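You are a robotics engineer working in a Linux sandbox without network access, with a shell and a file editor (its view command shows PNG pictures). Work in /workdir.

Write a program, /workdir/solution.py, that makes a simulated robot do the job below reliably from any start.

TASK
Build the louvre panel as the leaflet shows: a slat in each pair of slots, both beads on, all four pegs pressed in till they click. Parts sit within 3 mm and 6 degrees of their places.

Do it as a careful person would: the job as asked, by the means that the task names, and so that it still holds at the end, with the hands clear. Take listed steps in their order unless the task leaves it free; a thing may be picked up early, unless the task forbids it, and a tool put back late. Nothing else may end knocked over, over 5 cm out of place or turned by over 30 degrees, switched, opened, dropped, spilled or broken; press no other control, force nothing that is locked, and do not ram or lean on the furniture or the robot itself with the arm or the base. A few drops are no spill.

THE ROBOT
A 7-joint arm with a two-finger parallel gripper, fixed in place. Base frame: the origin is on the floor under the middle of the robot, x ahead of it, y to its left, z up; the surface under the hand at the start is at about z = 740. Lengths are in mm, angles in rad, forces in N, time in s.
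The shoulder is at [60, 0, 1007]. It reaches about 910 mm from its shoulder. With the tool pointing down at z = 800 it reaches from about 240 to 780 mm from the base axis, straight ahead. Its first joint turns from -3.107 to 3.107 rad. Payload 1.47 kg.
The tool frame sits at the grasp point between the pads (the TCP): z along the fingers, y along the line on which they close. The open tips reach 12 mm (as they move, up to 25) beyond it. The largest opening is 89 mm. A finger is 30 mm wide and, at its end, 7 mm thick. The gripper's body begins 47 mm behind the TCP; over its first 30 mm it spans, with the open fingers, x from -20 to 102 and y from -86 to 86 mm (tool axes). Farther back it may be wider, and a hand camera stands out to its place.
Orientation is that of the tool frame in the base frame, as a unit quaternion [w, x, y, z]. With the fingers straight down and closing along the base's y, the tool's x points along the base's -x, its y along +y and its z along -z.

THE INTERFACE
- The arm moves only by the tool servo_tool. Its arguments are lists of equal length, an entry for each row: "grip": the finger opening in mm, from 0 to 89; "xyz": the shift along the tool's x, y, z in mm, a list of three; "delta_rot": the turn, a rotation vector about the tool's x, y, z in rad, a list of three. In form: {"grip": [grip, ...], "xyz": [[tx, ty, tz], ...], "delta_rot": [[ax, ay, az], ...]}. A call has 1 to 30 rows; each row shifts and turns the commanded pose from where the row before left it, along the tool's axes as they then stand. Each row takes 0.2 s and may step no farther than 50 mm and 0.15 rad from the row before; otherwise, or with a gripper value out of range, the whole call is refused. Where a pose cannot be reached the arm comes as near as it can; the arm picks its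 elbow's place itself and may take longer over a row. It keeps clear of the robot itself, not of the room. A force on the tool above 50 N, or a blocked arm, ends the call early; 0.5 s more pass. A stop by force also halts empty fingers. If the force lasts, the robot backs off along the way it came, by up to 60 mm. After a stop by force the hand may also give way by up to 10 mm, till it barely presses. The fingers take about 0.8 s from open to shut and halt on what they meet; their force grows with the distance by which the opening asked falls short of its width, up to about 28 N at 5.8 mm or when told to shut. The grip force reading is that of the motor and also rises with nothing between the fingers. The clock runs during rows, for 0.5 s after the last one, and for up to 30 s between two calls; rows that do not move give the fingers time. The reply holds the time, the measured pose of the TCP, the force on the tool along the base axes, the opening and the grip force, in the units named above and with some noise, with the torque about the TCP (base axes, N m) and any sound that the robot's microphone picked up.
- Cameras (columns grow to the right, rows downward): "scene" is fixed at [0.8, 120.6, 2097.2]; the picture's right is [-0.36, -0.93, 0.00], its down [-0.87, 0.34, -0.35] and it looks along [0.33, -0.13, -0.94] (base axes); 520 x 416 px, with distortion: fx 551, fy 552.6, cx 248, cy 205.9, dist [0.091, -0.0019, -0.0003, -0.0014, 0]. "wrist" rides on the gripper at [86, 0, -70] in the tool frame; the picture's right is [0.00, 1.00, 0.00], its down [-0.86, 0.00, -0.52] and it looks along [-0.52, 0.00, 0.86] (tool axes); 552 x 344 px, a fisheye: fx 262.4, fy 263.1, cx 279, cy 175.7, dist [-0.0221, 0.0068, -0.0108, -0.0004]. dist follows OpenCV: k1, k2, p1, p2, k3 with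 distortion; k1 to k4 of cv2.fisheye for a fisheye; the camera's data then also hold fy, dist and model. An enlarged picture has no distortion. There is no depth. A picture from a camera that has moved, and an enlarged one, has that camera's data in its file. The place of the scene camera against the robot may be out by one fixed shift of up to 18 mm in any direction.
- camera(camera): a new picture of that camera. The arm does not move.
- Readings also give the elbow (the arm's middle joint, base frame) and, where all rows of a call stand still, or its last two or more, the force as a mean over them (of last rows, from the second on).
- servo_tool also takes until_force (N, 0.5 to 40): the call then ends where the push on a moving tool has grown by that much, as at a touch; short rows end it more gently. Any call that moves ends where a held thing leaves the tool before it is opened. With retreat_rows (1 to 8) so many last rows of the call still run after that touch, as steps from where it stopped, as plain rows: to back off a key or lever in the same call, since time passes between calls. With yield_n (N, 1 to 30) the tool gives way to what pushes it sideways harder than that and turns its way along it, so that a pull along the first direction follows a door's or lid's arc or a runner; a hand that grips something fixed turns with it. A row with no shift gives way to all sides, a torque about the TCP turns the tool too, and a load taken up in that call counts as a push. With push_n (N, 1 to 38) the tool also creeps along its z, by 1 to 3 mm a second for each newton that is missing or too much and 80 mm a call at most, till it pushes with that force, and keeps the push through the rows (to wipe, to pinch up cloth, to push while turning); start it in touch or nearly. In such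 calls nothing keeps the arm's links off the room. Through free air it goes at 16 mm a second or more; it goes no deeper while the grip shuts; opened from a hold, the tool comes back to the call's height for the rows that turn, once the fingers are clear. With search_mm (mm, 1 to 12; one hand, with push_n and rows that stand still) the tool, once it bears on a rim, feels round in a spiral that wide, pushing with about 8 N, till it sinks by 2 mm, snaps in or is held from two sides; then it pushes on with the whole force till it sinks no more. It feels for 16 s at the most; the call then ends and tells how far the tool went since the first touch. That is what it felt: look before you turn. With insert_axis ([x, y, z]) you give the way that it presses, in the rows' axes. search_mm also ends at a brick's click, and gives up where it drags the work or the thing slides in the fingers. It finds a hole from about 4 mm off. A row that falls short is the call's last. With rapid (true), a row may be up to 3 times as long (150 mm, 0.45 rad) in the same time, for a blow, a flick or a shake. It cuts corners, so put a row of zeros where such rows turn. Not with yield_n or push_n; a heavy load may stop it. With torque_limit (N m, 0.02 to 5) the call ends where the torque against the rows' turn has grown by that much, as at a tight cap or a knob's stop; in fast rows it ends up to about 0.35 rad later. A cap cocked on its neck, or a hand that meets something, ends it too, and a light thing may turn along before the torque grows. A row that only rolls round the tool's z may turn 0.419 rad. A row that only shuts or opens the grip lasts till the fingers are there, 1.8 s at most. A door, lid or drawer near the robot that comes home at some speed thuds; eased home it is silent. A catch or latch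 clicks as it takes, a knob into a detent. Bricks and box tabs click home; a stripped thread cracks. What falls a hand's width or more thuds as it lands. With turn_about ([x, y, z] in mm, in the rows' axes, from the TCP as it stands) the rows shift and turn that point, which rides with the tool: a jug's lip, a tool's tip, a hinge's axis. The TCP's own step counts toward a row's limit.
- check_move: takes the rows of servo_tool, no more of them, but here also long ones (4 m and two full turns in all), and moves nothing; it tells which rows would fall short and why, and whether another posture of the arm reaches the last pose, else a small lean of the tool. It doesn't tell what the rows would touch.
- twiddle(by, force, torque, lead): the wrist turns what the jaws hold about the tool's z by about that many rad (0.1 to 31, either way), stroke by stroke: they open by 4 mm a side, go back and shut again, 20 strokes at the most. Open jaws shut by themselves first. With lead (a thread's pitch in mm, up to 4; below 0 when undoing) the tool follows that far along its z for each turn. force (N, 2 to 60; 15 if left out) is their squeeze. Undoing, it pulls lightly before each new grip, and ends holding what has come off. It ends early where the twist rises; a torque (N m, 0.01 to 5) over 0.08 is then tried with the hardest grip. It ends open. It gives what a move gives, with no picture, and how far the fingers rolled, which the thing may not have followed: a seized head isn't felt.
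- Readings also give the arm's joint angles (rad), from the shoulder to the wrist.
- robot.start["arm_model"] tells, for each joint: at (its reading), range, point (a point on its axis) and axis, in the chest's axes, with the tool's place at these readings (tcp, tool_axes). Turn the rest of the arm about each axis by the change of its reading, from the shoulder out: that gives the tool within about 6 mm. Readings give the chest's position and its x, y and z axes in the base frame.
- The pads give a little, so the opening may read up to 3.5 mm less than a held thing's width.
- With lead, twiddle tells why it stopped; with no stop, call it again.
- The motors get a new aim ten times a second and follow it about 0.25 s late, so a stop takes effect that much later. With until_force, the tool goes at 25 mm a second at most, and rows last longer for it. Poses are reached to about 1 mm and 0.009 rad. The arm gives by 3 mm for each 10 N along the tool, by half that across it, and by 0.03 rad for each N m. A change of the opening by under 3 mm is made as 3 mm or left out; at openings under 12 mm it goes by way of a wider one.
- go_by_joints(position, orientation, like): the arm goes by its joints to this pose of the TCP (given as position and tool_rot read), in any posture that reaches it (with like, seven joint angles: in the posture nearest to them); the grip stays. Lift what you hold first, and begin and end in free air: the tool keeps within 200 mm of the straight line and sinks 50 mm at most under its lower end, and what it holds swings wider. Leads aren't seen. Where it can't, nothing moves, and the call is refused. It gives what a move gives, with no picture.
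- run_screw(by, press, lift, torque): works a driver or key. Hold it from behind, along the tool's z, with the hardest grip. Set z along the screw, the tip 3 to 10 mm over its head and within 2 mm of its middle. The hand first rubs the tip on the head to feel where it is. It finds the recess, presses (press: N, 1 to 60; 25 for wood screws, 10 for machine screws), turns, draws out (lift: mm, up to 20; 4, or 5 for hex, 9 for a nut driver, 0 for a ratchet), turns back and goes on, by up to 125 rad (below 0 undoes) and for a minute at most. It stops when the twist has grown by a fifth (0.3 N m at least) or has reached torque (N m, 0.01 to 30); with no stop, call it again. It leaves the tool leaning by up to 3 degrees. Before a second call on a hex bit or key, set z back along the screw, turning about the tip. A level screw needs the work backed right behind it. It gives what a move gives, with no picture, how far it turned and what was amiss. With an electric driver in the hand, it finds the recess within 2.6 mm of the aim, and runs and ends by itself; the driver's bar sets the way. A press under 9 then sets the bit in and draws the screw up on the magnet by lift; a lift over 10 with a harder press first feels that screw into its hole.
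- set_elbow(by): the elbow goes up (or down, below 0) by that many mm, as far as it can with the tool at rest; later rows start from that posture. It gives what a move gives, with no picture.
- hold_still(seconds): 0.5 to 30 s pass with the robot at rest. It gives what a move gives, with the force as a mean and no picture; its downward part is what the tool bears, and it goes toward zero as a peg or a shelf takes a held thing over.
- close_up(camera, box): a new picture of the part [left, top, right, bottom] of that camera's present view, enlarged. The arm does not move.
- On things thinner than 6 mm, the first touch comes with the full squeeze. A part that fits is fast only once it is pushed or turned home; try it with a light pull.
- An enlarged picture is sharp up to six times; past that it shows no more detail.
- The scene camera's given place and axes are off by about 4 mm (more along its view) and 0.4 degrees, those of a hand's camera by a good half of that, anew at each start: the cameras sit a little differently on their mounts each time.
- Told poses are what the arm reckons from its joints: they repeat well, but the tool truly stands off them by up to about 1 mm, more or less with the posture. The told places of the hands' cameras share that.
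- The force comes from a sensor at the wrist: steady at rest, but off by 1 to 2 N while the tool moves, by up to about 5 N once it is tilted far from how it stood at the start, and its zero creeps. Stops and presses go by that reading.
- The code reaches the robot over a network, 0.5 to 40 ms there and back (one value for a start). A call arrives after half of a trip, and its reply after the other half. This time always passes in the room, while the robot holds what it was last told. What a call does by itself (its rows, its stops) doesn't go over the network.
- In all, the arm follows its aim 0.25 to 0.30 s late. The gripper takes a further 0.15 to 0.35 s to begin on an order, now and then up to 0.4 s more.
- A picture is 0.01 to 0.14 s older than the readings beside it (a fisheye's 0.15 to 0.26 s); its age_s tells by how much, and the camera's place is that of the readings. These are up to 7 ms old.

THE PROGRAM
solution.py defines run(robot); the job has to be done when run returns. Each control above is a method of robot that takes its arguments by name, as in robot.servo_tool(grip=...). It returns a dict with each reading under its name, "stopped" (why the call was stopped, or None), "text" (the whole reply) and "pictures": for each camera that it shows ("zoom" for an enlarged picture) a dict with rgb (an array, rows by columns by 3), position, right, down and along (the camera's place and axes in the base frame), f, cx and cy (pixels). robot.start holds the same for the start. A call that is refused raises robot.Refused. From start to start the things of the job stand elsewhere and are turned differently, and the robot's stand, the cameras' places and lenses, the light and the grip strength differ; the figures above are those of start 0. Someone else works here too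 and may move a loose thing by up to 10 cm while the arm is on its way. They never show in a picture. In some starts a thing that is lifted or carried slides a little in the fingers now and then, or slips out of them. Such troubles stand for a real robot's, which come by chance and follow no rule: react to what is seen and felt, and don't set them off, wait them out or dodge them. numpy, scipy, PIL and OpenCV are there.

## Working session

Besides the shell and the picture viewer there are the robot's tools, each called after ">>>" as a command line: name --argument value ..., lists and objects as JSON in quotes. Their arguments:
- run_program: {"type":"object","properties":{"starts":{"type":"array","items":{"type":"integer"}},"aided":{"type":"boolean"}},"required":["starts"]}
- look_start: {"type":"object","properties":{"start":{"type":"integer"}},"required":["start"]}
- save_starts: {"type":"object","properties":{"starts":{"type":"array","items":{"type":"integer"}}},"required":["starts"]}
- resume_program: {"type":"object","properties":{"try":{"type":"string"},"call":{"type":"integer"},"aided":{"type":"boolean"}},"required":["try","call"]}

Start 0 reads:
time_s: 0.0
position: [457.3, -73.5, 997.9]
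tool_rot: [0.0, -0.001, 1.0, 0.0]
wrist_force: [0.0, 0.0, 0.0]
moment: [0.0, 0.0, 0.0]
width: 88.8
gripper_force: 0.1
joint angles: [-1.702, -0.876, 1.126, 2.14, 0.768, 1.504, 2.306]
elbow: [134.0, 203.0, 1212.1]
chest position: [0.1, 0.0, 1007.0]
chest axes: [[1.0, 0.0, 0.0], [0.0, 1.0, 0.0], [0.0, 0.0, 1.0]]
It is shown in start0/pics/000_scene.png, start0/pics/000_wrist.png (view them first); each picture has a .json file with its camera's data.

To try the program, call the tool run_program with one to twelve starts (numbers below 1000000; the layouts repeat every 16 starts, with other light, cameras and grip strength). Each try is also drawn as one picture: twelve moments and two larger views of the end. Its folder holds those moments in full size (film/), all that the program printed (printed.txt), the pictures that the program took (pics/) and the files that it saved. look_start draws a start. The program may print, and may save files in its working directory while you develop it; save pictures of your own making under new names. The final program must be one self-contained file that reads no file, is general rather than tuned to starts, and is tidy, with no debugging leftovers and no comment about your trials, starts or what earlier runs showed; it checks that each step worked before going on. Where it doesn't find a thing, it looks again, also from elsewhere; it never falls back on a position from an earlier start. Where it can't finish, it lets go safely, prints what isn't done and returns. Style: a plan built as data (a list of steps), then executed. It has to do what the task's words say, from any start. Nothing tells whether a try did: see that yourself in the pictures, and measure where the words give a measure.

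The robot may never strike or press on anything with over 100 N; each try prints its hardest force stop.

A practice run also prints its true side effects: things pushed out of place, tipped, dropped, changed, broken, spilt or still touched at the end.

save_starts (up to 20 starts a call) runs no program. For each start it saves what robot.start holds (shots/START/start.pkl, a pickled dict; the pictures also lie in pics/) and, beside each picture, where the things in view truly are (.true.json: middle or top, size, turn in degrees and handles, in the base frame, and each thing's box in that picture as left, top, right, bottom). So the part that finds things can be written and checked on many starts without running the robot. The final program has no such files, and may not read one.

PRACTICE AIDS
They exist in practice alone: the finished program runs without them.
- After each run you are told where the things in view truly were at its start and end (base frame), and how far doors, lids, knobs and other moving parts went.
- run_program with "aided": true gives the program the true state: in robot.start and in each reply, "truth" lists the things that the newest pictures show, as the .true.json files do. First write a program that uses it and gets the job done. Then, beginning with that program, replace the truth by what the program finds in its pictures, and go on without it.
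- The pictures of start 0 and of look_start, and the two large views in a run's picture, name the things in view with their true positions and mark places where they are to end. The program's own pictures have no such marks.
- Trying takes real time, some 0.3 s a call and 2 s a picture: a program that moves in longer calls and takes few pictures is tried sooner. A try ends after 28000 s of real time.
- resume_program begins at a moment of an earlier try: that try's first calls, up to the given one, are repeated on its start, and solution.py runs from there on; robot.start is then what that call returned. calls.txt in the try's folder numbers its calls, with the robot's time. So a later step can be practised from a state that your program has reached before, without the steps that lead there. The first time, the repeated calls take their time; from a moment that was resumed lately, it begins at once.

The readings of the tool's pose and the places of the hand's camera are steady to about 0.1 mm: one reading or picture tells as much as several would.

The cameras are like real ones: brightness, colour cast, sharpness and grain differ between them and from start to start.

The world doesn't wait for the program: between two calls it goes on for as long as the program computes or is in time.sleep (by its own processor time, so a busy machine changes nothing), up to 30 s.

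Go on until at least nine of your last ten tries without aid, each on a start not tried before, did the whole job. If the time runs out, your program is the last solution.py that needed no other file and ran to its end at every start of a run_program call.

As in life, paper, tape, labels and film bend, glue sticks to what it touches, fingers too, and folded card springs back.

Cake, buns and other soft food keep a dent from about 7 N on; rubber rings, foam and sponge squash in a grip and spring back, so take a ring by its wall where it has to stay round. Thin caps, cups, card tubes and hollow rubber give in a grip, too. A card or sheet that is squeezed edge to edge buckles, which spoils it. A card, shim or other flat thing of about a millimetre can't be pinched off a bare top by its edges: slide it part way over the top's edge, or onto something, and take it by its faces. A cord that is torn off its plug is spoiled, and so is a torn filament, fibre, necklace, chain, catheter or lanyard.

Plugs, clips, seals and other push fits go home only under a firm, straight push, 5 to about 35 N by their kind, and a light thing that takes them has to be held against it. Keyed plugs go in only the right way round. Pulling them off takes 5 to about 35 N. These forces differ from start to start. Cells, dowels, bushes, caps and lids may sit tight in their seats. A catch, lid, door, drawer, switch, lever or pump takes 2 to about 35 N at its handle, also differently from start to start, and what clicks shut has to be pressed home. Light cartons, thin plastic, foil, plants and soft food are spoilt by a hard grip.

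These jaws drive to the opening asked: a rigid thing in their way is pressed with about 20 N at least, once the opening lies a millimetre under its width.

```bash
cd /workdir && ls -laR . | head -50 && cat start0/pics/*.json
```

```text
.:
total 16
drwxr-xr-x  4 agent agent 4096 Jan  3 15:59 .
drwxr-xr-x 22 root  root  4096 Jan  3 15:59 ..
drwxr-xr-x  2 agent agent 4096 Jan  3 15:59 pics
drwxr-xr-x  3 agent agent 4096 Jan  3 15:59 start0

./pics:
total 8
drwxr-xr-x 2 agent agent 4096 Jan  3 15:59 .
drwxr-xr-x 4 agent agent 4096 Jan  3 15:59 ..

./start0:
total 12
drwxr-xr-x 3 agent agent 4096 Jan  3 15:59 .
drwxr-xr-x 4 agent agent 4096 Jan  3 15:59 ..
drwxr-xr-x 2 agent agent 4096 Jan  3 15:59 pics

./start0/pics:
total 616
drwxr-xr-x 2 agent agent   4096 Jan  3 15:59 .
drwxr-xr-x 3 agent agent   4096 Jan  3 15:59 ..
-rw-r--r-- 1 agent agent    273 Jan  1  1970 000_scene.json
-rw-r--r-- 1 agent agent 353418 Jan  1  1970 000_scene.png
-rw-r--r-- 1 agent agent    267 Jan  1  1970 000_wrist.json
-rw-r--r-- 1 agent agent 257428 Jan  1  1970 000_wrist.png
{"position": [0.8, 120.6, 2097.2], "right": [-0.3643, -0.9313, 0.0], "down": [-0.8726, 0.3413, -0.3493], "along": [0.3253, -0.1273, -0.937], "f": 551.0, "cx": 248.0, "cy": 205.9, "fy": 552.6, "dist": [0.091, -0.0019, -0.0003, -0.0014, 0], "model": "radial", "age_s": 0.062}{"position": [371.2, -73.3, 1069.2], "right": [-0.001, 1.0, 0.0006], "down": [0.856, 0.0006, 0.5169], "along": [0.5169, 0.001, -0.856], "f": 262.4, "cx": 279.0, "cy": 175.7, "fy": 263.1, "dist": [-0.0221, 0.0068, -0.0108, -0.0004], "model": "fisheye", "age_s": 0.205}
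```

View /workdir/start0/pics/000_scene.png

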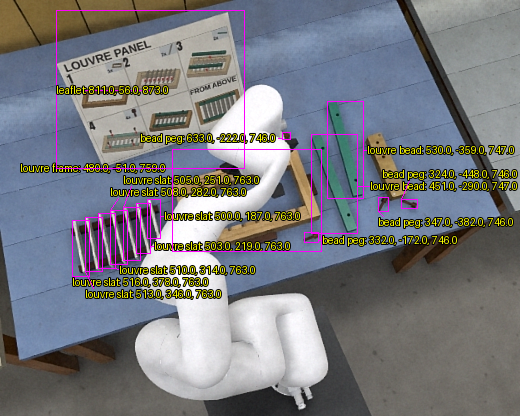

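View /workdir/start0/pics/000_wrist.png

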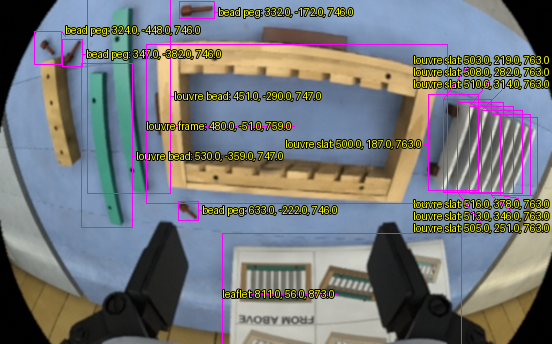

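>>> save_starts --starts '[0,1,2,3,4,5,6,7,8,9,10,11,12,13,14,15]'

```text
shots/0: start.pkl, pics/000_scene.true.json, pics/000_wrist.true.json
shots/1: start.pkl, pics/000_scene.true.json, pics/000_wrist.true.json
shots/2: start.pkl, pics/000_scene.true.json, pics/000_wrist.true.json
shots/3: start.pkl, pics/000_scene.true.json, pics/000_wrist.true.json
shots/4: start.pkl, pics/000_scene.true.json, pics/000_wrist.true.json
shots/5: start.pkl, pics/000_scene.true.json, pics/000_wrist.true.json
shots/6: start.pkl, pics/000_scene.true.json, pics/000_wrist.true.json
shots/7: start.pkl, pics/000_scene.true.json, pics/000_wrist.true.json
shots/8: start.pkl, pics/000_scene.true.json, pics/000_wrist.true.json
shots/9: start.pkl, pics/000_scene.true.json, pics/000_wrist.true.json
shots/10: start.pkl, pics/000_scene.true.json, pics/000_wrist.true.json
shots/11: start.pkl, pics/000_scene.true.json, pics/000_wrist.true.json
shots/12: start.pkl, pics/000_scene.true.json, pics/000_wrist.true.json
shots/13: start.pkl, pics/000_scene.true.json, pics/000_wrist.true.json
shots/14: start.pkl, pics/000_scene.true.json, pics/000_wrist.true.json
shots/15: start.pkl, pics/000_scene.true.json, pics/000_wrist.true.json
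```

>>> look_start --start 1

```text
time_s: 0.0
position: [525.1, 3.2, 1005.7]
tool_rot: [0.001, 0.001, 1.0, 0.001]
wrist_force: [0.0, 0.0, 0.0]
moment: [0.0, 0.0, 0.0]
width: 88.8
gripper_force: 0.0
joint angles: [1.756, -0.817, -1.316, 1.915, -0.785, 1.511, -2.534]
elbow: [147.0, -192.1, 1216.9]
chest position: [0.1, 0.1, 1007.0]
chest axes: [[1.0, -0.0003, 0.0], [0.0003, 1.0, 0.0], [0.0, 0.0, 1.0]]
pictures: runs/002_start1/pics/000_scene.png, runs/002_start1/pics/000_wrist.png
```

```bash
cd /workdir && ls -R shots/0 && cat shots/0/pics/000_scene.true.json && echo && cat shots/0/pics/000_wrist.true.json && python3 -c "
import pickle
d=pickle.load(open('shots/0/start.pkl','rb'))
for k,v in d.items():
    if k!='pictures': print(k, v)
for k,v in d['pictures'].items():
    print(k,{a:(b.shape if hasattr(b,'shape') else b) for a,b in v.items()})
"; nproc; free -g; python3 -c "import cv2, scipy, numpy; print(cv2.__version__, scipy.__version__, numpy.__version__)"; pip list 2>/dev/null
```

```text
shots/0:
pics
start.pkl

shots/0/pics:
000_scene.json
000_scene.png
000_scene.true.json
000_wrist.json
000_wrist.png
000_wrist.true.json
{"time_s": 0.0, "things": [{"name": "louvre slat", "centre": [516.0, 378.0, 763.0], "size": [7.0, 139.0, 35.0], "yaw": -95.0, "tilt": 0, "foot_top_z": [746.0, 781.0], "box": [72, 220, 89, 276]}, {"name": "louvre slat", "centre": [513.0, 346.0, 763.0], "size": [7.0, 139.0, 35.0], "yaw": -95.0, "tilt": 0, "foot_top_z": [746.0, 781.0], "box": [85, 217, 102, 271]}, {"name": "louvre slat", "centre": [510.0, 314.0, 763.0], "size": [7.0, 139.0, 35.0], "yaw": -95.0, "tilt": 0, "foot_top_z": [746.0, 781.0], "box": [98, 213, 115, 268]}, {"name": "louvre slat", "centre": [508.0, 282.0, 763.0], "size": [7.0, 139.0, 35.0], "yaw": -95.0, "tilt": 0, "foot_top_z":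 [746.0, 781.0], "box": [110, 210, 127, 264]}, {"name": "louvre slat", "centre": [505.0, 251.0, 763.0], "size": [7.0, 139.0, 35.0], "yaw": -95.0, "tilt": 0, "foot_top_z": [746.0, 781.0], "box": [123, 207, 140, 260]}, {"name": "louvre slat", "centre": [503.0, 219.0, 763.0], "size": [7.0, 139.0, 35.0], "yaw": -95.0, "tilt": 0, "foot_top_z": [746.0, 781.0], "box": [136, 203, 150, 253]}, {"name": "louvre slat", "centre": [500.0, 187.0, 763.0], "size": [7.0, 139.0, 35.0], "yaw": -95.0, "tilt": 0, "foot_top_z": [746.0, 781.0], "box": [147, 199, 160, 238]}, {"name": "louvre bead", "centre": [451.0, -290.0, 747.0], "size": [283.0, 26.0, 14.0], "yaw": 175.0, "tilt": 0, "foot_top_z": [740.0, 754.0], "box": [311, 134, 357, 233]}, {"name": "louvre bead", "centre": [530.0, -359.0, 747.0], "size": [283.0, 26.0, 14.0], "yaw": 169.0, "tilt": 0, "foot_top_z": [740.0, 754.0], "box": [327, 101, 363, 198]}, {"name": "bead peg", "centre": [347.0, -382.0, 746.0], "size": [15.0, 15.0, 39.0], "yaw": -169.0, "tilt": 81, "foot_top_z": [734.0, 758.0], "box": [378, 197, 388, 211]}, {"name": "bead peg", "centre": [324.0, -448.0, 746.0], "size": [15.0, 15.0, 39.0], "yaw": 101.0, "tilt": 81, "foot_top_z": [734.0, 758.0], "box": [401, 199, 417, 208]}, {"name": "bead peg", "centre": [332.0, -172.0, 746.0], "size": [15.0, 15.0, 39.0], "yaw": 150.0, "tilt": 81, "foot_top_z": [734.0, 758.0], "box": [304, 232, 318, 242]}, {"name": "bead peg", "centre": [633.0, -222.0, 746.0], "size": [15.0, 15.0, 39.0], "yaw": 92.0, "tilt": 81, "foot_top_z": [734.0, 758.0], "box": [282, 132, 290, 139]}, {"name": "louvre frame", "centre": [480.0, -51.0, 759.0], "size": [340.0, 194.0, 39.0], "yaw": -95.0, "tilt": 0, "foot_top_z": [740.0, 779.0], "box": [172, 149, 321, 251]}, {"name": "leaflet", "centre": [811.0, 56.0, 873.0],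 "size": [420.0, 193.0, 265.0], "yaw": -91.0, "tilt": 0, "foot_top_z": [740.0, 1005.0], "box": [56, 10, 244, 168]}]}
{"time_s": 0.0, "things": [{"name": "louvre slat", "centre": [516.0, 378.0, 763.0], "size": [7.0, 139.0, 35.0], "yaw": -95.0, "tilt": 0, "foot_top_z": [746.0, 781.0], "box": [500, 117, 537, 195]}, {"name": "louvre slat", "centre": [513.0, 346.0, 763.0], "size": [7.0, 139.0, 35.0], "yaw": -95.0, "tilt": 0, "foot_top_z": [746.0, 781.0], "box": [491, 114, 530, 195]}, {"name": "louvre slat", "centre": [510.0, 314.0, 763.0], "size": [7.0, 139.0, 35.0], "yaw": -95.0, "tilt": 0, "foot_top_z": [746.0, 781.0], "box": [481, 110, 522, 193]}, {"name": "louvre slat", "centre": [508.0, 282.0, 763.0], "size": [7.0, 139.0, 35.0], "yaw": -95.0, "tilt": 0, "foot_top_z": [746.0, 781.0], "box": [469, 106, 513, 193]}, {"name": "louvre slat", "centre": [505.0, 251.0, 763.0], "size": [7.0, 139.0, 35.0], "yaw": -95.0, "tilt": 0, "foot_top_z": [746.0, 781.0], "box": [457, 102, 503, 192]}, {"name": "louvre slat", "centre": [503.0, 219.0, 763.0], "size": [7.0, 139.0, 35.0], "yaw": -95.0, "tilt": 0, "foot_top_z": [746.0, 781.0], "box": [443, 99, 491, 192]}, {"name": "louvre slat", "centre": [500.0, 187.0, 763.0], "size": [7.0, 139.0, 35.0], "yaw": -95.0, "tilt": 0, "foot_top_z": [746.0, 781.0], "box": [428, 94, 478, 190]}, {"name": "louvre bead", "centre": [451.0, -290.0, 747.0], "size": [283.0, 26.0, 14.0], "yaw": 175.0, "tilt": 0, "foot_top_z": [740.0, 754.0], "box": [87, -4, 170, 193]}, {"name": "louvre bead", "centre": [530.0, -359.0, 747.0], "size": [283.0, 26.0, 14.0], "yaw": 169.0, "tilt": 0, "foot_top_z": [740.0, 754.0], "box": [81, 63, 132, 227]}, {"name": "bead peg", "centre": [347.0, -382.0, 746.0], "size": [15.0, 15.0, 39.0], "yaw": -169.0, "tilt": 81, "foot_top_z": [734.0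, 758.0], "box": [62, 39, 82, 66]}, {"name": "bead peg", "centre": [324.0, -448.0, 746.0], "size": [15.0, 15.0, 39.0], "yaw": 101.0, "tilt": 81, "foot_top_z": [734.0, 758.0], "box": [34, 31, 61, 64]}, {"name": "bead peg", "centre": [332.0, -172.0, 746.0], "size": [15.0, 15.0, 39.0], "yaw": 150.0, "tilt": 81, "foot_top_z": [734.0, 758.0], "box": [179, 1, 214, 18]}, {"name": "bead peg", "centre": [633.0, -222.0, 746.0], "size": [15.0, 15.0, 39.0], "yaw": 92.0, "tilt": 81, "foot_top_z": [734.0, 758.0], "box": [178, 201, 198, 220]}, {"name": "louvre frame", "centre": [480.0, -51.0, 759.0], "size": [340.0, 194.0, 39.0], "yaw": -95.0, "tilt": 0, "foot_top_z": [740.0, 779.0], "box": [146, 44, 447, 203]}, {"name": "leaflet", "centre": [811.0, 56.0, 873.0], "size": [420.0, 193.0, 265.0], "yaw": -91.0, "tilt": 0, "foot_top_z": [740.0, 1005.0], "box": [222, 233, 461, 351]}]}stopped None
text time_s: 0.0
position: [457.3, -73.5, 997.9]
tool_rot: [0.0, -0.001, 1.0, 0.0]
wrist_force: [0.0, 0.0, 0.0]
moment: [0.0, 0.0, 0.0]
width: 88.8
gripper_force: 0.1
joint angles: [-1.702, -0.876, 1.126, 2.14, 0.768, 1.504, 2.306]
elbow: [134.0, 203.0, 1212.1]
chest position: [0.1, 0.0, 1007.0]
chest axes: [[1.0, 0.0, 0.0], [0.0, 1.0, 0.0], [0.0, 0.0, 1.0]]
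time_s 0.0
position [457.3, -73.5, 997.9]
tool_rot [0.0, -0.001, 1.0, 0.0]
wrist_force [0.0, 0.0, 0.0]
moment [0.0, 0.0, 0.0]
width 88.8
gripper_force 0.1
joint angles [-1.702, -0.876, 1.126, 2.14, 0.768, 1.504, 2.306]
elbow [134.0, 203.0, 1212.1]
chest position [0.1, 0.0, 1007.0]
chest axes [[1.0, 0.0, 0.0], [0.0, 1.0, 0.0], [0.0, 0.0, 1.0]]
arm_model {'at': [-1.70152, -0.87668, 1.12591, 2.1403, 0.76882, 1.50482, 2.30523], 'range': [[-3.05433, 3.05433], [-2.02458, 2.05949], [-3.05433, 3.05433], [-0.05236, 3.15905], [-3.05433, 3.05433], [-1.65806, 3.10669], [-3.05433, 3.05433]], 'point': [[60.0, 0.0, 0.0], [60.0, 0.0, 0.0], [89.4, 223.3, 187.4], [134.5, 202.8, 204.8], [406.2, -17.2, 237.6], [406.2, -17.2, 237.6], [457.1, -73.6, 140.6]], 'axis': [[0.0, 0.0, 1.0], [0.9915, -0.1304, 0.0], [0.1003, 0.7621, 0.6397], [0.5019, 0.5164, -0.6939], [0.6694, -0.7399, -0.0664], [0.7415, 0.6709, -0.0002], [-0.0004, 0.0002, -1.0]], 'slides': [False, False, False, False, False, False, False], 'tcp': [457.1, -73.5, -9.2], 'tool_axes': [[-1.0, -0.001, 0.0004], [-0.001, 1.0, 0.0002], [-0.0004, 0.0002, -1.0]]}
scene {'position': (3,), 'right': (3,), 'down': (3,), 'along': (3,), 'f': 551.0, 'cx': 248.0, 'cy': 205.9, 'fy': 552.6, 'dist': (5,), 'model': 'radial', 'age_s': 0.062, 'rgb': (416, 520, 3)}
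wrist {'position': (3,), 'right': (3,), 'down': (3,), 'along': (3,), 'f': 262.4, 'cx': 279.0, 'cy': 175.7, 'fy': 263.1, 'dist': (4,), 'model': 'fisheye', 'age_s': 0.205, 'rgb': (344, 552, 3)}
2
               total        used        free      shared  buff/cache   available
Mem:               3           0           3           0           0           3
Swap:              0           0           0
4.12.0 1.16.1 2.3.5
```

View /workdir/runs/002_start1/pics/000_scene.png

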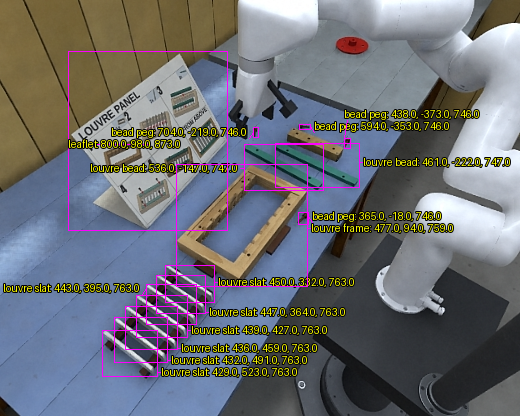

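```bash
cd /workdir && mkdir -p tmp && cat > tmp/mont.py <<'E'
import pickle, numpy as np, cv2, json
for cam in ['scene','wrist']:
  for half in range(2):
    ims=[]
    for s in range(half*8,half*8+8):
        d=pickle.load(open(f'shots/{s}/start.pkl','rb'))
        im=d['pictures'][cam]['rgb'][:,:,::-1].copy()
        im=cv2.resize(im,(552,442 if cam=='scene' else 344))
        cv2.putText(im,str(s),(5,25),0,0.9,(0,0,255),2)
        ims.append(im)
    ims.append(ims[0]*0)
    cv2.imwrite(f'tmp/m_{cam}{half}.png',np.vstack([np.hstack(ims[i:i+3]) for i in range(0,9,3)]))
for s in range(16):
    d=pickle.load(open(f'shots/{s}/start.pkl','rb'))
    print(s,d['position'],d['tool_rot'],d['joint angles'],d['chest position'], d['pictures']['scene']['position'], d['pictures']['scene']['f'], d['pictures']['scene']['rgb'].shape, d['pictures']['wrist']['f'], d['pictures']['wrist']['rgb'].shape, d['pictures']['wrist']['model'])
    th={}
    for cam in ['scene','wrist']:
        for t in json.load(open(f'shots/{s}/pics/000_{cam}.true.json'))['things']:
            th[(t['name'],tuple(t['centre']))]=t
    for k,t in sorted(th.items()):
        print('    ',t['name'],t['centre'],t['size'],t['yaw'],t['tilt'],t['foot_top_z'])
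E
python3 tmp/mont.py
```

```text
0 [457.3, -73.5, 997.9] [0.0, -0.001, 1.0, 0.0] [-1.702, -0.876, 1.126, 2.14, 0.768, 1.504, 2.306] [0.1, 0.0, 1007.0] [8.0000e-01 1.2060e+02 2.0972e+03] 551.0 (416, 520, 3) 262.4 (344, 552, 3) fisheye
     bead peg [324.0, -448.0, 746.0] [15.0, 15.0, 39.0] 101.0 81 [734.0, 758.0]
     bead peg [332.0, -172.0, 746.0] [15.0, 15.0, 39.0] 150.0 81 [734.0, 758.0]
     bead peg [347.0, -382.0, 746.0] [15.0, 15.0, 39.0] -169.0 81 [734.0, 758.0]
     bead peg [633.0, -222.0, 746.0] [15.0, 15.0, 39.0] 92.0 81 [734.0, 758.0]
     leaflet [811.0, 56.0, 873.0] [420.0, 193.0, 265.0] -91.0 0 [740.0, 1005.0]
     louvre bead [451.0, -290.0, 747.0] [283.0, 26.0, 14.0] 175.0 0 [740.0, 754.0]
     louvre bead [530.0, -359.0, 747.0] [283.0, 26.0, 14.0] 169.0 0 [740.0, 754.0]
     louvre frame [480.0, -51.0, 759.0] [340.0, 194.0, 39.0] -95.0 0 [740.0, 779.0]
     louvre slat [500.0, 187.0, 763.0] [7.0, 139.0, 35.0] -95.0 0 [746.0, 781.0]
     louvre slat [503.0, 219.0, 763.0] [7.0, 139.0, 35.0] -95.0 0 [746.0, 781.0]
     louvre slat [505.0, 251.0, 763.0] [7.0, 139.0, 35.0] -95.0 0 [746.0, 781.0]
     louvre slat [508.0, 282.0, 763.0] [7.0, 139.0, 35.0] -95.0 0 [746.0, 781.0]
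     louvre slat [510.0, 314.0, 763.0] [7.0, 139.0, 35.0] -95.0 0 [746.0, 781.0]
     louvre slat [513.0, 346.0, 763.0] [7.0, 139.0, 35.0] -95.0 0 [746.0, 781.0]
     louvre slat [516.0, 378.0, 763.0] [7.0, 139.0, 35.0] -95.0 0 [746.0, 781.0]
1 [525.1, 3.2, 1005.7] [0.001, 0.001, 1.0, 0.001] [1.756, -0.817, -1.316, 1.915, -0.785, 1.511, -2.534] [0.1, 0.1, 1007.0] [  58.   594.4 1576.8] 384.8 (416, 520, 3) 262.4 (344, 552, 3) fisheye
     bead peg [365.0, -18.0, 746.0] [15.0, 15.0, 39.0] 146.0 81 [734.0, 758.0]
     bead peg [438.0, -373.0, 746.0] [15.0, 15.0, 39.0] 163.0 81 [734.0, 758.0]
     bead peg [594.0, -353.0, 746.0] [15.0, 15.0, 39.0] -76.0 81 [734.0, 758.0]
     bead peg [704.0, -219.0, 746.0] [15.0, 15.0, 39.0] 64.0 81 [734.0, 758.0]
     leaflet [800.0, 98.0, 873.0] [420.0, 193.0, 265.0] -79.0 0 [740.0, 1005.0]
     louvre bead [461.0, -222.0, 747.0] [283.0, 26.0, 14.0] 4.0 0 [740.0, 754.0]
     louvre bead [536.0, -147.0, 747.0] [283.0, 26.0, 14.0] -178.0 0 [740.0, 754.0]
     louvre frame [477.0, 94.0, 759.0] [340.0, 194.0, 39.0] -84.0 0 [740.0, 779.0]
     louvre slat [429.0, 523.0, 763.0] [7.0, 139.0, 35.0] -84.0 0 [746.0, 781.0]
     louvre slat [432.0, 491.0, 763.0] [7.0, 139.0, 35.0] -84.0 0 [746.0, 781.0]
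     louvre slat [436.0, 459.0, 763.0] [7.0, 139.0, 35.0] -84.0 0 [746.0, 781.0]
     louvre slat [439.0, 427.0, 763.0] [7.0, 139.0, 35.0] -84.0 0 [746.0, 781.0]
     louvre slat [443.0, 395.0, 763.0] [7.0, 139.0, 35.0] -84.0 0 [746.0, 781.0]
     louvre slat [447.0, 364.0, 763.0] [7.0, 139.0, 35.0] -84.0 0 [746.0, 781.0]
     louvre slat [450.0, 332.0, 763.0] [7.0, 139.0, 35.0] -84.0 0 [746.0, 781.0]
2 [354.2, 353.5, 1040.4] [0.0, 0.0, 1.0, 0.0] [0.864, -0.066, 0.012, 1.904, 0.0, 1.304, -2.267] [0.1, -0.0, 1007.0] [ 382.3  943.5 1925.9] 519.7 (416, 520, 3) 262.4 (344, 552, 3) fisheye
     bead peg [414.0, -279.0, 746.0] [15.0, 15.0, 39.0] 118.0 81 [734.0, 758.0]
     bead peg [594.0, -127.0, 746.0] [15.0, 15.0, 39.0] 63.0 81 [736.0, 757.0]
     bead peg [677.0, -323.0, 746.0] [15.0, 15.0, 39.0] -40.0 81 [734.0, 758.0]
     louvre bead [448.0, -184.0, 747.0] [283.0, 26.0, 14.0] 173.0 0 [740.0, 754.0]
     louvre bead [457.0, -237.0, 747.0] [283.0, 26.0, 14.0] -7.0 0 [740.0, 754.0]
     louvre frame [480.0, 58.0, 759.0] [340.0, 194.0, 39.0] -96.0 0 [740.0, 779.0]
     louvre slat [507.0, 296.0, 763.0] [7.0, 139.0, 35.0] -96.0 0 [746.0, 781.0]
     louvre slat [510.0, 327.0, 763.0] [7.0, 139.0, 35.0] -96.0 0 [746.0, 781.0]
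     louvre slat [514.0, 359.0, 763.0] [7.0, 139.0, 35.0] -96.0 0 [746.0, 781.0]
     louvre slat [517.0, 391.0, 763.0] [7.0, 139.0, 35.0] -96.0 0 [746.0, 781.0]
     louvre slat [521.0, 423.0, 763.0] [7.0, 139.0, 35.0] -96.0 0 [746.0, 781.0]
     louvre slat [524.0, 455.0, 763.0] [7.0, 139.0, 35.0] -96.0 0 [746.0, 781.0]
     louvre slat [528.0, 486.0, 763.0] [7.0, 139.0, 35.0] -96.0 0 [746.0, 781.0]
3 [450.6, -27.4, 1031.0] [0.001, 0.0, 1.0, -0.001] [1.379, -0.831, -1.033, 2.107, -0.689, 1.552, -2.594] [0.0, -0.2, 1007.0] [ 320.8 -235.1 1882.5] 332.0 (416, 520, 3) 262.4 (344, 552, 3) fisheye
     bead peg [271.0, -276.0, 746.0] [15.0, 15.0, 39.0] -179.0 81 [734.0, 758.0]
     bead peg [296.0, -456.0, 746.0] [15.0, 15.0, 39.0] -158.0 81 [734.0, 758.0]
     bead peg [334.0, -221.0, 746.0] [15.0, 15.0, 39.0] -93.0 81 [734.0, 758.0]
     bead peg [404.0, -285.0, 746.0] [15.0, 15.0, 39.0] -59.0 81 [734.0, 758.0]
     leaflet [828.0, 55.0, 873.0] [420.0, 193.0, 265.0] -76.0 0 [740.0, 1005.0]
     louvre bead [403.0, -340.0, 747.0] [283.0, 26.0, 14.0] -4.0 0 [740.0, 754.0]
     louvre bead [557.0, -532.0, 747.0] [283.0, 26.0, 14.0] 8.0 0 [740.0, 754.0]
     louvre frame [476.0, -24.0, 759.0] [340.0, 194.0, 39.0] -95.0 0 [740.0, 779.0]
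     louvre slat [496.0, 215.0, 763.0] [7.0, 139.0, 35.0] -95.0 0 [746.0, 781.0]
     louvre slat [499.0, 246.0, 763.0] [7.0, 139.0, 35.0] -95.0 0 [746.0, 781.0]
     louvre slat [501.0, 278.0, 763.0] [7.0, 139.0, 35.0] -95.0 0 [746.0, 781.0]
     louvre slat [504.0, 310.0, 763.0] [7.0, 139.0, 35.0] -95.0 0 [746.0, 781.0]
     louvre slat [507.0, 342.0, 763.0] [7.0, 139.0, 35.0] -95.0 0 [746.0, 781.0]
     louvre slat [510.0, 374.0, 763.0] [7.0, 139.0, 35.0] -95.0 0 [746.0, 781.0]
     louvre slat [512.0, 406.0, 763.0] [7.0, 139.0, 35.0] -95.0 0 [746.0, 781.0]
4 [405.6, 12.0, 1094.8] [0.002, 0.002, 1.0, 0.0] [1.351, -0.841, -0.815, 2.058, -0.581, 1.709, -2.494] [0.1, 0.0, 1006.9] [ 355.9 -306.8 1858.5] 337.0 (416, 520, 3) 262.4 (344, 552, 3) fisheye
     bead peg [451.0, -54.0, 746.0] [15.0, 15.0, 39.0] -145.0 81 [734.0, 758.0]
     bead peg [701.0, -291.0, 746.0] [15.0, 15.0, 39.0] -110.0 81 [734.0, 758.0]
     bead peg [721.0, -434.0, 746.0] [15.0, 15.0, 39.0] -27.0 81 [734.0, 758.0]
     bead peg [736.0, -173.0, 746.0] [15.0, 15.0, 39.0] -135.0 81 [734.0, 758.0]
     louvre bead [455.0, -421.0, 747.0] [283.0, 26.0, 14.0] 88.0 0 [740.0, 754.0]
     louvre bead [560.0, -199.0, 747.0] [283.0, 26.0, 14.0] -12.0 0 [740.0, 754.0]
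     louvre frame [621.0, 33.0, 759.0] [340.0, 194.0, 39.0] -91.0 0 [740.0, 779.0]
     louvre slat [627.0, 272.0, 763.0] [7.0, 139.0, 35.0] -91.0 0 [746.0, 781.0]
     louvre slat [627.0, 304.0, 763.0] [7.0, 139.0, 35.0] -91.0 0 [746.0, 781.0]
     louvre slat [628.0, 336.0, 763.0] [7.0, 139.0, 35.0] -91.0 0 [746.0, 781.0]
     louvre slat [629.0, 368.0, 763.0] [7.0, 139.0, 35.0] -91.0 0 [746.0, 781.0]
     louvre slat [630.0, 400.0, 763.0] [7.0, 139.0, 35.0] -91.0 0 [746.0, 781.0]
     louvre slat [630.0, 432.0, 763.0] [7.0, 139.0, 35.0] -91.0 0 [746.0, 781.0]
     louvre slat [631.0, 464.0, 763.0] [7.0, 139.0, 35.0] -91.0 0 [746.0, 781.0]
5 [373.8, -334.5, 989.8] [0.0, 0.0, 1.0, 0.0] [-0.815, -0.049, -0.002, 2.03, 0.0, 1.161, 2.325] [0.1, -0.1, 1006.9] [5.5500e+01 3.0000e-01 2.1637e+03] 568.8 (416, 520, 3) 262.4 (344, 552, 3) fisheye
     bead peg [291.0, -95.0, 746.0] [15.0, 15.0, 39.0] -180.0 81 [734.0, 758.0]
     bead peg [628.0, -434.0, 746.0] [15.0, 15.0, 39.0] -154.0 81 [734.0, 758.0]
     bead peg [629.0, -166.0, 746.0] [15.0, 15.0, 39.0] 87.0 81 [734.0, 758.0]
     bead peg [666.0, -358.0, 746.0] [15.0, 15.0, 39.0] -52.0 81 [734.0, 758.0]
     louvre bead [395.0, -341.0, 747.0] [283.0, 26.0, 14.0] -17.0 0 [740.0, 754.0]
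     louvre bead [439.0, -577.0, 747.0] [283.0, 26.0, 14.0] -170.0 0 [740.0, 754.0]
     louvre frame [461.0, -107.0, 759.0] [340.0, 194.0, 39.0] -91.0 0 [740.0, 779.0]
     louvre slat [467.0, 132.0, 763.0] [7.0, 139.0, 35.0] -91.0 0 [746.0, 781.0]
     louvre slat [468.0, 164.0, 763.0] [7.0, 139.0, 35.0] -91.0 0 [746.0, 781.0]
     louvre slat [469.0, 196.0, 763.0] [7.0, 139.0, 35.0] -91.0 0 [746.0, 781.0]
     louvre slat [469.0, 228.0, 763.0] [7.0, 139.0, 35.0] -91.0 0 [746.0, 781.0]
     louvre slat [470.0, 260.0, 763.0] [7.0, 139.0, 35.0] -91.0 0 [746.0, 781.0]
     louvre slat [471.0, 292.0, 763.0] [7.0, 139.0, 35.0] -91.0 0 [746.0, 781.0]
     louvre slat [472.0, 324.0, 763.0] [7.0, 139.0, 35.0] -91.0 0 [746.0, 781.0]
6 [446.2, 95.1, 1005.4] [0.0, -0.001, 1.0, 0.0] [1.581, -0.684, -1.061, 2.166, -0.595, 1.391, -2.386] [0.0, -0.0, 1007.0] [ 233.5  -18.4 1887.1] 386.8 (416, 520, 3) 262.4 (344, 552, 3) fisheye
     bead peg [319.0, -492.0, 746.0] [15.0, 15.0, 39.0] -169.0 81 [734.0, 758.0]
     bead peg [320.0, -423.0, 746.0] [15.0, 15.0, 39.0] -18.0 81 [734.0, 758.0]
     bead peg [475.0, -506.0, 746.0] [15.0, 15.0, 39.0] 108.0 81 [734.0, 758.0]
     bead peg [630.0, -192.0, 746.0] [15.0, 15.0, 39.0] 116.0 81 [734.0, 758.0]
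     leaflet [799.0, -1.0, 873.0] [420.0, 193.0, 265.0] -84.0 0 [740.0, 1005.0]
     louvre bead [491.0, -261.0, 747.0] [283.0, 26.0, 14.0] -177.0 0 [740.0, 754.0]
     louvre bead [594.0, -448.0, 747.0] [283.0, 26.0, 14.0] 69.0 0 [740.0, 754.0]
     louvre frame [459.0, -28.0, 759.0] [340.0, 194.0, 39.0] -90.0 0 [740.0, 779.0]
     louvre slat [459.0, 211.0, 763.0] [7.0, 139.0, 35.0] -90.0 0 [746.0, 781.0]
     louvre slat [459.0, 243.0, 763.0] [7.0, 139.0, 35.0] -90.0 0 [746.0, 781.0]
     louvre slat [459.0, 275.0, 763.0] [7.0, 139.0, 35.0] -90.0 0 [746.0, 781.0]
     louvre slat [459.0, 307.0, 763.0] [7.0, 139.0, 35.0] -90.0 0 [746.0, 781.0]
     louvre slat [459.0, 339.0, 763.0] [7.0, 139.0, 35.0] -90.0 0 [746.0, 781.0]
     louvre slat [460.0, 371.0, 763.0] [7.0, 139.0, 35.0] -90.0 0 [746.0, 781.0]
     louvre slat [460.0, 403.0, 763.0] [7.0, 139.0, 35.0] -90.0 0 [746.0, 781.0]
7 [458.2, 66.5, 994.2] [0.0, 0.0, 1.0, 0.0] [1.597, -0.756, -1.121, 2.162, -0.675, 1.412, -2.403] [0.2, -0.1, 1007.0] [  52.4 -207.7 2121.1] 568.8 (416, 520, 3) 262.4 (344, 552, 3) fisheye
     bead peg [399.0, -400.0, 746.0] [15.0, 15.0, 39.0] 41.0 81 [734.0, 758.0]
     bead peg [546.0, -533.0, 746.0] [15.0, 15.0, 39.0] 142.0 81 [734.0, 758.0]
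     bead peg [594.0, -554.0, 746.0] [15.0, 15.0, 39.0] 102.0 81 [734.0, 758.0]
     bead peg [630.0, -341.0, 746.0] [15.0, 15.0, 39.0] -40.0 81 [734.0, 758.0]
     louvre bead [301.0, -351.0, 747.0] [283.0, 26.0, 14.0] 90.0 0 [740.0, 754.0]
     louvre bead [566.0, -457.0, 747.0] [283.0, 26.0, 14.0] 175.0 0 [740.0, 754.0]
     louvre frame [472.0, -125.0, 759.0] [340.0, 194.0, 39.0] -95.0 0 [740.0, 779.0]
     louvre slat [493.0, 113.0, 763.0] [7.0, 139.0, 35.0] -95.0 0 [746.0, 781.0]
     louvre slat [496.0, 145.0, 763.0] [7.0, 139.0, 35.0] -95.0 0 [746.0, 781.0]
     louvre slat [499.0, 177.0, 763.0] [7.0, 139.0, 35.0] -95.0 0 [746.0, 781.0]
     louvre slat [502.0, 209.0, 763.0] [7.0, 139.0, 35.0] -95.0 0 [746.0, 781.0]
     louvre slat [505.0, 241.0, 763.0] [7.0, 139.0, 35.0] -95.0 0 [746.0, 781.0]
     louvre slat [508.0, 273.0, 763.0] [7.0, 139.0, 35.0] -95.0 0 [746.0, 781.0]
     louvre slat [510.0, 305.0, 763.0] [7.0, 139.0, 35.0] -95.0 0 [746.0, 781.0]
8 [298.0, 341.9, 991.5] [0.0, 0.0, 1.0, 0.0] [0.963, -0.192, 0.0, 2.175, 0.0, 1.159, -2.178] [-0.0, -0.0, 1007.1] [ 240.2   21.4 1877.7] 431.0 (416, 520, 3) 262.4 (344, 552, 3) fisheye
     bead peg [326.0, -308.0, 746.0] [15.0, 15.0, 39.0] -167.0 81 [734.0, 758.0]
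     bead peg [379.0, -308.0, 746.0] [15.0, 15.0, 39.0] 67.0 81 [734.0, 758.0]
     bead peg [478.0, -321.0, 746.0] [15.0, 15.0, 39.0] -133.0 81 [734.0, 758.0]
     bead peg [617.0, -145.0, 746.0] [15.0, 15.0, 39.0] -29.0 81 [734.0, 758.0]
     louvre bead [503.0, -248.0, 747.0] [283.0, 26.0, 14.0] -178.0 0 [740.0, 754.0]
     louvre bead [663.0, -332.0, 747.0] [283.0, 26.0, 14.0] 176.0 0 [740.0, 754.0]
     louvre slat [500.0, 216.0, 763.0] [7.0, 139.0, 35.0] -91.0 0 [746.0, 781.0]
     louvre slat [501.0, 248.0, 763.0] [7.0, 139.0, 35.0] -91.0 0 [746.0, 781.0]
     louvre slat [502.0, 280.0, 763.0] [7.0, 139.0, 35.0] -91.0 0 [746.0, 781.0]
     louvre slat [502.0, 312.0, 763.0] [7.0, 139.0, 35.0] -91.0 0 [746.0, 781.0]
     louvre slat [503.0, 344.0, 763.0] [7.0, 139.0, 35.0] -91.0 0 [746.0, 781.0]
     louvre slat [504.0, 376.0, 763.0] [7.0, 139.0, 35.0] -91.0 0 [746.0, 781.0]
     louvre slat [505.0, 408.0, 763.0] [7.0, 139.0, 35.0] -91.0 0 [746.0, 781.0]
9 [429.3, 128.9, 1003.8] [0.0, 0.001, 1.0, 0.0] [1.616, -0.663, -1.023, 2.194, -0.565, 1.37, -2.309] [-0.1, -0.0, 1006.9] [ 264.4 -702.6 1554.7] 515.6 (416, 520, 3) 262.4 (344, 552, 3) fisheye
     bead peg [305.0, -219.0, 746.0] [15.0, 15.0, 39.0] 171.0 81 [734.0, 758.0]
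     bead peg [337.0, -360.0, 746.0] [15.0, 15.0, 39.0] -127.0 81 [734.0, 758.0]
     bead peg [521.0, -391.0, 746.0] [15.0, 15.0, 39.0] -167.0 81 [736.0, 757.0]
     bead peg [623.0, -453.0, 746.0] [15.0, 15.0, 39.0] -129.0 81 [734.0, 758.0]
     leaflet [804.0, -31.0, 873.0] [420.0, 193.0, 265.0] -81.0 0 [740.0, 1005.0]
     louvre bead [413.0, -282.0, 747.0] [283.0, 26.0, 14.0] 175.0 0 [740.0, 754.0]
     louvre bead [614.0, -126.0, 747.0] [283.0, 26.0, 14.0] -94.0 0 [740.0, 754.0]
     louvre frame [482.0, -32.0, 759.0] [340.0, 194.0, 39.0] -92.0 0 [740.0, 779.0]
     louvre slat [489.0, 207.0, 763.0] [7.0, 139.0, 35.0] -92.0 0 [746.0, 781.0]
     louvre slat [490.0, 239.0, 763.0] [7.0, 139.0, 35.0] -92.0 0 [746.0, 781.0]
     louvre slat [491.0, 271.0, 763.0] [7.0, 139.0, 35.0] -92.0 0 [746.0, 781.0]
     louvre slat [492.0, 303.0, 763.0] [7.0, 139.0, 35.0] -92.0 0 [746.0, 781.0]
     louvre slat [493.0, 335.0, 763.0] [7.0, 139.0, 35.0] -92.0 0 [746.0, 781.0]
     louvre slat [494.0, 367.0, 763.0] [7.0, 139.0, 35.0] -92.0 0 [746.0, 781.0]
     louvre slat [495.0, 399.0, 763.0] [7.0, 139.0, 35.0] -92.0 0 [746.0, 781.0]
10 [478.2, 106.0, 996.3] [0.001, 0.001, 1.0, 0.001] [1.686, -0.559, -1.208, 2.084, -0.536, 1.312, -2.452] [-0.0, -0.1, 1007.0] [ 205.8   -4.8 1816.9] 378.9 (416, 520, 3) 262.4 (344, 552, 3) fisheye
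     bead peg [512.0, -393.0, 746.0] [15.0, 15.0, 39.0] -102.0 81 [734.0, 758.0]
     bead peg [645.0, -340.0, 746.0] [15.0, 15.0, 39.0] -103.0 81 [734.0, 758.0]
     bead peg [661.0, -267.0, 746.0] [15.0, 15.0, 39.0] -175.0 81 [734.0, 758.0]
     bead peg [708.0, -19.0, 746.0] [15.0, 15.0, 39.0] -21.0 81 [734.0, 758.0]
     leaflet [850.0, 128.0, 873.0] [420.0, 193.0, 265.0] -87.0 0 [740.0, 1005.0]
     louvre bead [400.0, 28.0, 747.0] [283.0, 26.0, 14.0] -99.0 0 [740.0, 754.0]
     louvre bead [489.0, -194.0, 747.0] [283.0, 26.0, 14.0] 161.0 0 [740.0, 754.0]
     louvre frame [550.0, 99.0, 759.0] [340.0, 194.0, 39.0] -88.0 0 [740.0, 779.0]
     louvre slat [533.0, 530.0, 763.0] [7.0, 139.0, 35.0] -88.0 0 [746.0, 781.0]
     louvre slat [534.0, 498.0, 763.0] [7.0, 139.0, 35.0] -88.0 0 [746.0, 781.0]
     louvre slat [535.0, 466.0, 763.0] [7.0, 139.0, 35.0] -88.0 0 [746.0, 781.0]
     louvre slat [537.0, 434.0, 763.0] [7.0, 139.0, 35.0] -88.0 0 [746.0, 781.0]
     louvre slat [538.0, 402.0, 763.0] [7.0, 139.0, 35.0] -88.0 0 [746.0, 781.0]
     louvre slat [539.0, 370.0, 763.0] [7.0, 139.0, 35.0] -88.0 0 [746.0, 781.0]
     louvre slat [541.0, 338.0, 763.0] [7.0, 139.0, 35.0] -88.0 0 [746.0, 781.0]
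11 [264.4, 343.0, 1049.0] [0.001, 0.0, 1.0, 0.0] [1.018, -0.271, 0.016, 2.086, 0.003, 1.325, -2.11] [-0.0, 0.1, 1007.0] [ 122.9  220.1 1832.4] 428.6 (416, 520, 3) 262.4 (344, 552, 3) fisheye
     bead peg [611.0, -73.0, 746.0] [15.0, 15.0, 39.0] 169.0 81 [734.0, 758.0]
     bead peg [780.0, 252.0, 746.0] [15.0, 15.0, 39.0] -17.0 81 [734.0, 758.0]
     bead peg [795.0, 144.0, 746.0] [15.0, 15.0, 39.0] 15.0 81 [734.0, 758.0]
     bead peg [868.0, 99.0, 746.0] [15.0, 15.0, 39.0] 118.0 81 [734.0, 758.0]
     louvre bead [618.0, 166.0, 747.0] [283.0, 26.0, 14.0] -139.0 0 [740.0, 754.0]
     louvre bead [647.0, 95.0, 747.0] [283.0, 26.0, 14.0] 46.0 0 [740.0, 754.0]
     louvre frame [460.0, 344.0, 759.0] [340.0, 194.0, 39.0] -46.0 0 [740.0, 779.0]
     louvre slat [162.0, 656.0, 763.0] [7.0, 139.0, 35.0] -46.0 0 [746.0, 781.0]
     louvre slat [184.0, 633.0, 763.0] [7.0, 139.0, 35.0] -46.0 0 [746.0, 781.0]
     louvre slat [207.0, 609.0, 763.0] [7.0, 139.0, 35.0] -46.0 0 [746.0, 781.0]
     louvre slat [229.0, 586.0, 763.0] [7.0, 139.0, 35.0] -46.0 0 [746.0, 781.0]
     louvre slat [251.0, 563.0, 763.0] [7.0, 139.0, 35.0] -46.0 0 [746.0, 781.0]
     louvre slat [273.0, 540.0, 763.0] [7.0, 139.0, 35.0] -46.0 0 [746.0, 781.0]
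     louvre slat [295.0, 517.0, 763.0] [7.0, 139.0, 35.0] -46.0 0 [746.0, 781.0]
12 [376.4, -110.9, 1084.8] [0.001, -0.001, 1.0, -0.001] [-1.607, -0.864, 0.789, 2.117, 0.576, 1.689, 2.189] [-0.2, 0.1, 1006.9] [ 290.7 -212.3 1851. ] 304.8 (416, 520, 3) 262.4 (344, 552, 3) fisheye
     bead peg [289.0, -251.0, 746.0] [15.0, 15.0, 39.0] 178.0 81 [736.0, 757.0]
     bead peg [361.0, -235.0, 746.0] [15.0, 15.0, 39.0] 60.0 81 [734.0, 758.0]
     bead peg [528.0, -449.0, 746.0] [15.0, 15.0, 39.0] -88.0 81 [734.0, 758.0]
     bead peg [575.0, -42.0, 746.0] [15.0, 15.0, 39.0] -170.0 81 [734.0, 758.0]
     louvre bead [382.0, -174.0, 747.0] [283.0, 26.0, 14.0] -176.0 0 [740.0, 754.0]
     louvre bead [713.0, -293.0, 747.0] [283.0, 26.0, 14.0] 122.0 0 [740.0, 754.0]
     louvre frame [453.0, 59.0, 759.0] [340.0, 194.0, 39.0] -93.0 0 [740.0, 779.0]
     louvre slat [466.0, 298.0, 763.0] [7.0, 139.0, 35.0] -93.0 0 [746.0, 781.0]
     louvre slat [468.0, 330.0, 763.0] [7.0, 139.0, 35.0] -93.0 0 [746.0, 781.0]
     louvre slat [470.0, 362.0, 763.0] [7.0, 139.0, 35.0] -93.0 0 [746.0, 781.0]
     louvre slat [472.0, 394.0, 763.0] [7.0, 139.0, 35.0] -93.0 0 [746.0, 781.0]
     louvre slat [474.0, 425.0, 763.0] [7.0, 139.0, 35.0] -93.0 0 [746.0, 781.0]
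     louvre slat [475.0, 457.0, 763.0] [7.0, 139.0, 35.0] -93.0 0 [746.0, 781.0]
     louvre slat [477.0, 489.0, 763.0] [7.0, 139.0, 35.0] -93.0 0 [746.0, 781.0]
13 [366.9, 137.3, 1078.4] [0.001, -0.001, 1.0, 0.002] [1.094, -0.572, -0.494, 2.171, -0.26, 1.485, -2.452] [0.2, 0.2, 1007.3] [ 325.2   69.5 1868.2] 367.9 (416, 520, 3) 262.4 (344, 552, 3) fisheye
     bead peg [389.0, -224.0, 746.0] [15.0, 15.0, 39.0] 158.0 81 [734.0, 758.0]
     bead peg [395.0, -468.0, 746.0] [15.0, 15.0, 39.0] 155.0 81 [734.0, 758.0]
     bead peg [470.0, -405.0, 746.0] [15.0, 15.0, 39.0] 139.0 81 [734.0, 758.0]
     bead peg [580.0, -413.0, 746.0] [15.0, 15.0, 39.0] 168.0 81 [734.0, 758.0]
     louvre bead [536.0, -290.0, 747.0] [283.0, 26.0, 14.0] 177.0 0 [740.0, 754.0]
     louvre bead [631.0, -206.0, 747.0] [283.0, 26.0, 14.0] 12.0 0 [740.0, 754.0]
     louvre frame [532.0, 51.0, 759.0] [340.0, 194.0, 39.0] -90.0 0 [740.0, 779.0]
     louvre slat [533.0, 290.0, 763.0] [7.0, 139.0, 35.0] -90.0 0 [746.0, 781.0]
     louvre slat [533.0, 322.0, 763.0] [7.0, 139.0, 35.0] -90.0 0 [746.0, 781.0]
     louvre slat [533.0, 354.0, 763.0] [7.0, 139.0, 35.0] -90.0 0 [746.0, 781.0]
     louvre slat [533.0, 386.0, 763.0] [7.0, 139.0, 35.0] -90.0 0 [746.0, 781.0]
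     louvre slat [533.0, 418.0, 763.0] [7.0, 139.0, 35.0] -90.0 0 [746.0, 781.0]
     louvre slat [533.0, 450.0, 763.0] [7.0, 139.0, 35.0] -90.0 0 [746.0, 781.0]
     louvre slat [534.0, 482.0, 763.0] [7.0, 139.0, 35.0] -90.0 0 [746.0, 781.0]
14 [462.9, 11.8, 1016.2] [0.0, 0.0, 1.0, 0.0] [1.506, 1.087, -2.072, 2.077, 0.904, 1.717, 2.395] [-0.2, -0.0, 1006.9] [-208.3 -738.6 1785.4] 568.8 (416, 520, 3) 262.4 (344, 552, 3) fisheye
     bead peg [403.0, -520.0, 746.0] [15.0, 15.0, 39.0] -40.0 81 [734.0, 758.0]
     bead peg [438.0, -375.0, 746.0] [15.0, 15.0, 39.0] -165.0 81 [734.0, 758.0]
     bead peg [525.0, -516.0, 746.0] [15.0, 15.0, 39.0] -66.0 81 [734.0, 758.0]
     bead peg [789.0, -347.0, 746.0] [15.0, 15.0, 39.0] -28.0 81 [734.0, 758.0]
     leaflet [817.0, 10.0, 873.0] [420.0, 193.0, 265.0] -106.0 0 [740.0, 1005.0]
     louvre bead [488.0, -266.0, 747.0] [283.0, 26.0, 14.0] 163.0 0 [740.0, 754.0]
     louvre bead [511.0, -338.0, 747.0] [283.0, 26.0, 14.0] -7.0 0 [740.0, 754.0]
     louvre frame [557.0, -42.0, 759.0] [340.0, 194.0, 39.0] -97.0 0 [740.0, 779.0]
     louvre slat [586.0, 196.0, 763.0] [7.0, 139.0, 35.0] -97.0 0 [746.0, 781.0]
     louvre slat [590.0, 227.0, 763.0] [7.0, 139.0, 35.0] -97.0 0 [746.0, 781.0]
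     louvre slat [594.0, 259.0, 763.0] [7.0, 139.0, 35.0] -97.0 0 [746.0, 781.0]
     louvre slat [597.0, 291.0, 763.0] [7.0, 139.0, 35.0] -97.0 0 [746.0, 781.0]
     louvre slat [601.0, 323.0, 763.0] [7.0, 139.0, 35.0] -97.0 0 [746.0, 781.0]
     louvre slat [605.0, 355.0, 763.0] [7.0, 139.0, 35.0] -97.0 0 [746.0, 781.0]
     louvre slat [609.0, 386.0, 763.0] [7.0, 139.0, 35.0] -97.0 0 [746.0, 781.0]
15 [272.3, -258.2, 1086.1] [0.0, 0.0, 1.0, 0.0] [-0.894, -0.485, 0.009, 2.157, 0.003, 1.47, 2.255] [0.1, 0.1, 1007.0] [ 209.1  -86.  1804.2] 458.6 (416, 520, 3) 262.4 (344, 552, 3) fisheye
     bead peg [218.0, -492.0, 746.0] [15.0, 15.0, 39.0] 113.0 81 [734.0, 758.0]
     bead peg [275.0, -150.0, 746.0] [15.0, 15.0, 39.0] -113.0 81 [734.0, 758.0]
     bead peg [448.0, -360.0, 746.0] [15.0, 15.0, 39.0] -139.0 81 [734.0, 758.0]
     bead peg [541.0, -384.0, 746.0] [15.0, 15.0, 39.0] -58.0 81 [734.0, 758.0]
     louvre bead [352.0, -392.0, 747.0] [283.0, 26.0, 14.0] 175.0 0 [740.0, 754.0]
     louvre bead [374.0, -448.0, 747.0] [283.0, 26.0, 14.0] -9.0 0 [740.0, 754.0]
     louvre frame [438.0, -160.0, 759.0] [340.0, 194.0, 39.0] -97.0 0 [740.0, 779.0]
     louvre slat [466.0, 78.0, 763.0] [7.0, 139.0, 35.0] -97.0 0 [746.0, 781.0]
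     louvre slat [470.0, 109.0, 763.0] [7.0, 139.0, 35.0] -97.0 0 [746.0, 781.0]
     louvre slat [474.0, 141.0, 763.0] [7.0, 139.0, 35.0] -97.0 0 [746.0, 781.0]
     louvre slat [478.0, 173.0, 763.0] [7.0, 139.0, 35.0] -97.0 0 [746.0, 781.0]
     louvre slat [482.0, 205.0, 763.0] [7.0, 139.0, 35.0] -97.0 0 [746.0, 781.0]
     louvre slat [486.0, 236.0, 763.0] [7.0, 139.0, 35.0] -97.0 0 [746.0, 781.0]
     louvre slat [490.0, 268.0, 763.0] [7.0, 139.0, 35.0] -97.0 0 [746.0, 781.0]
```

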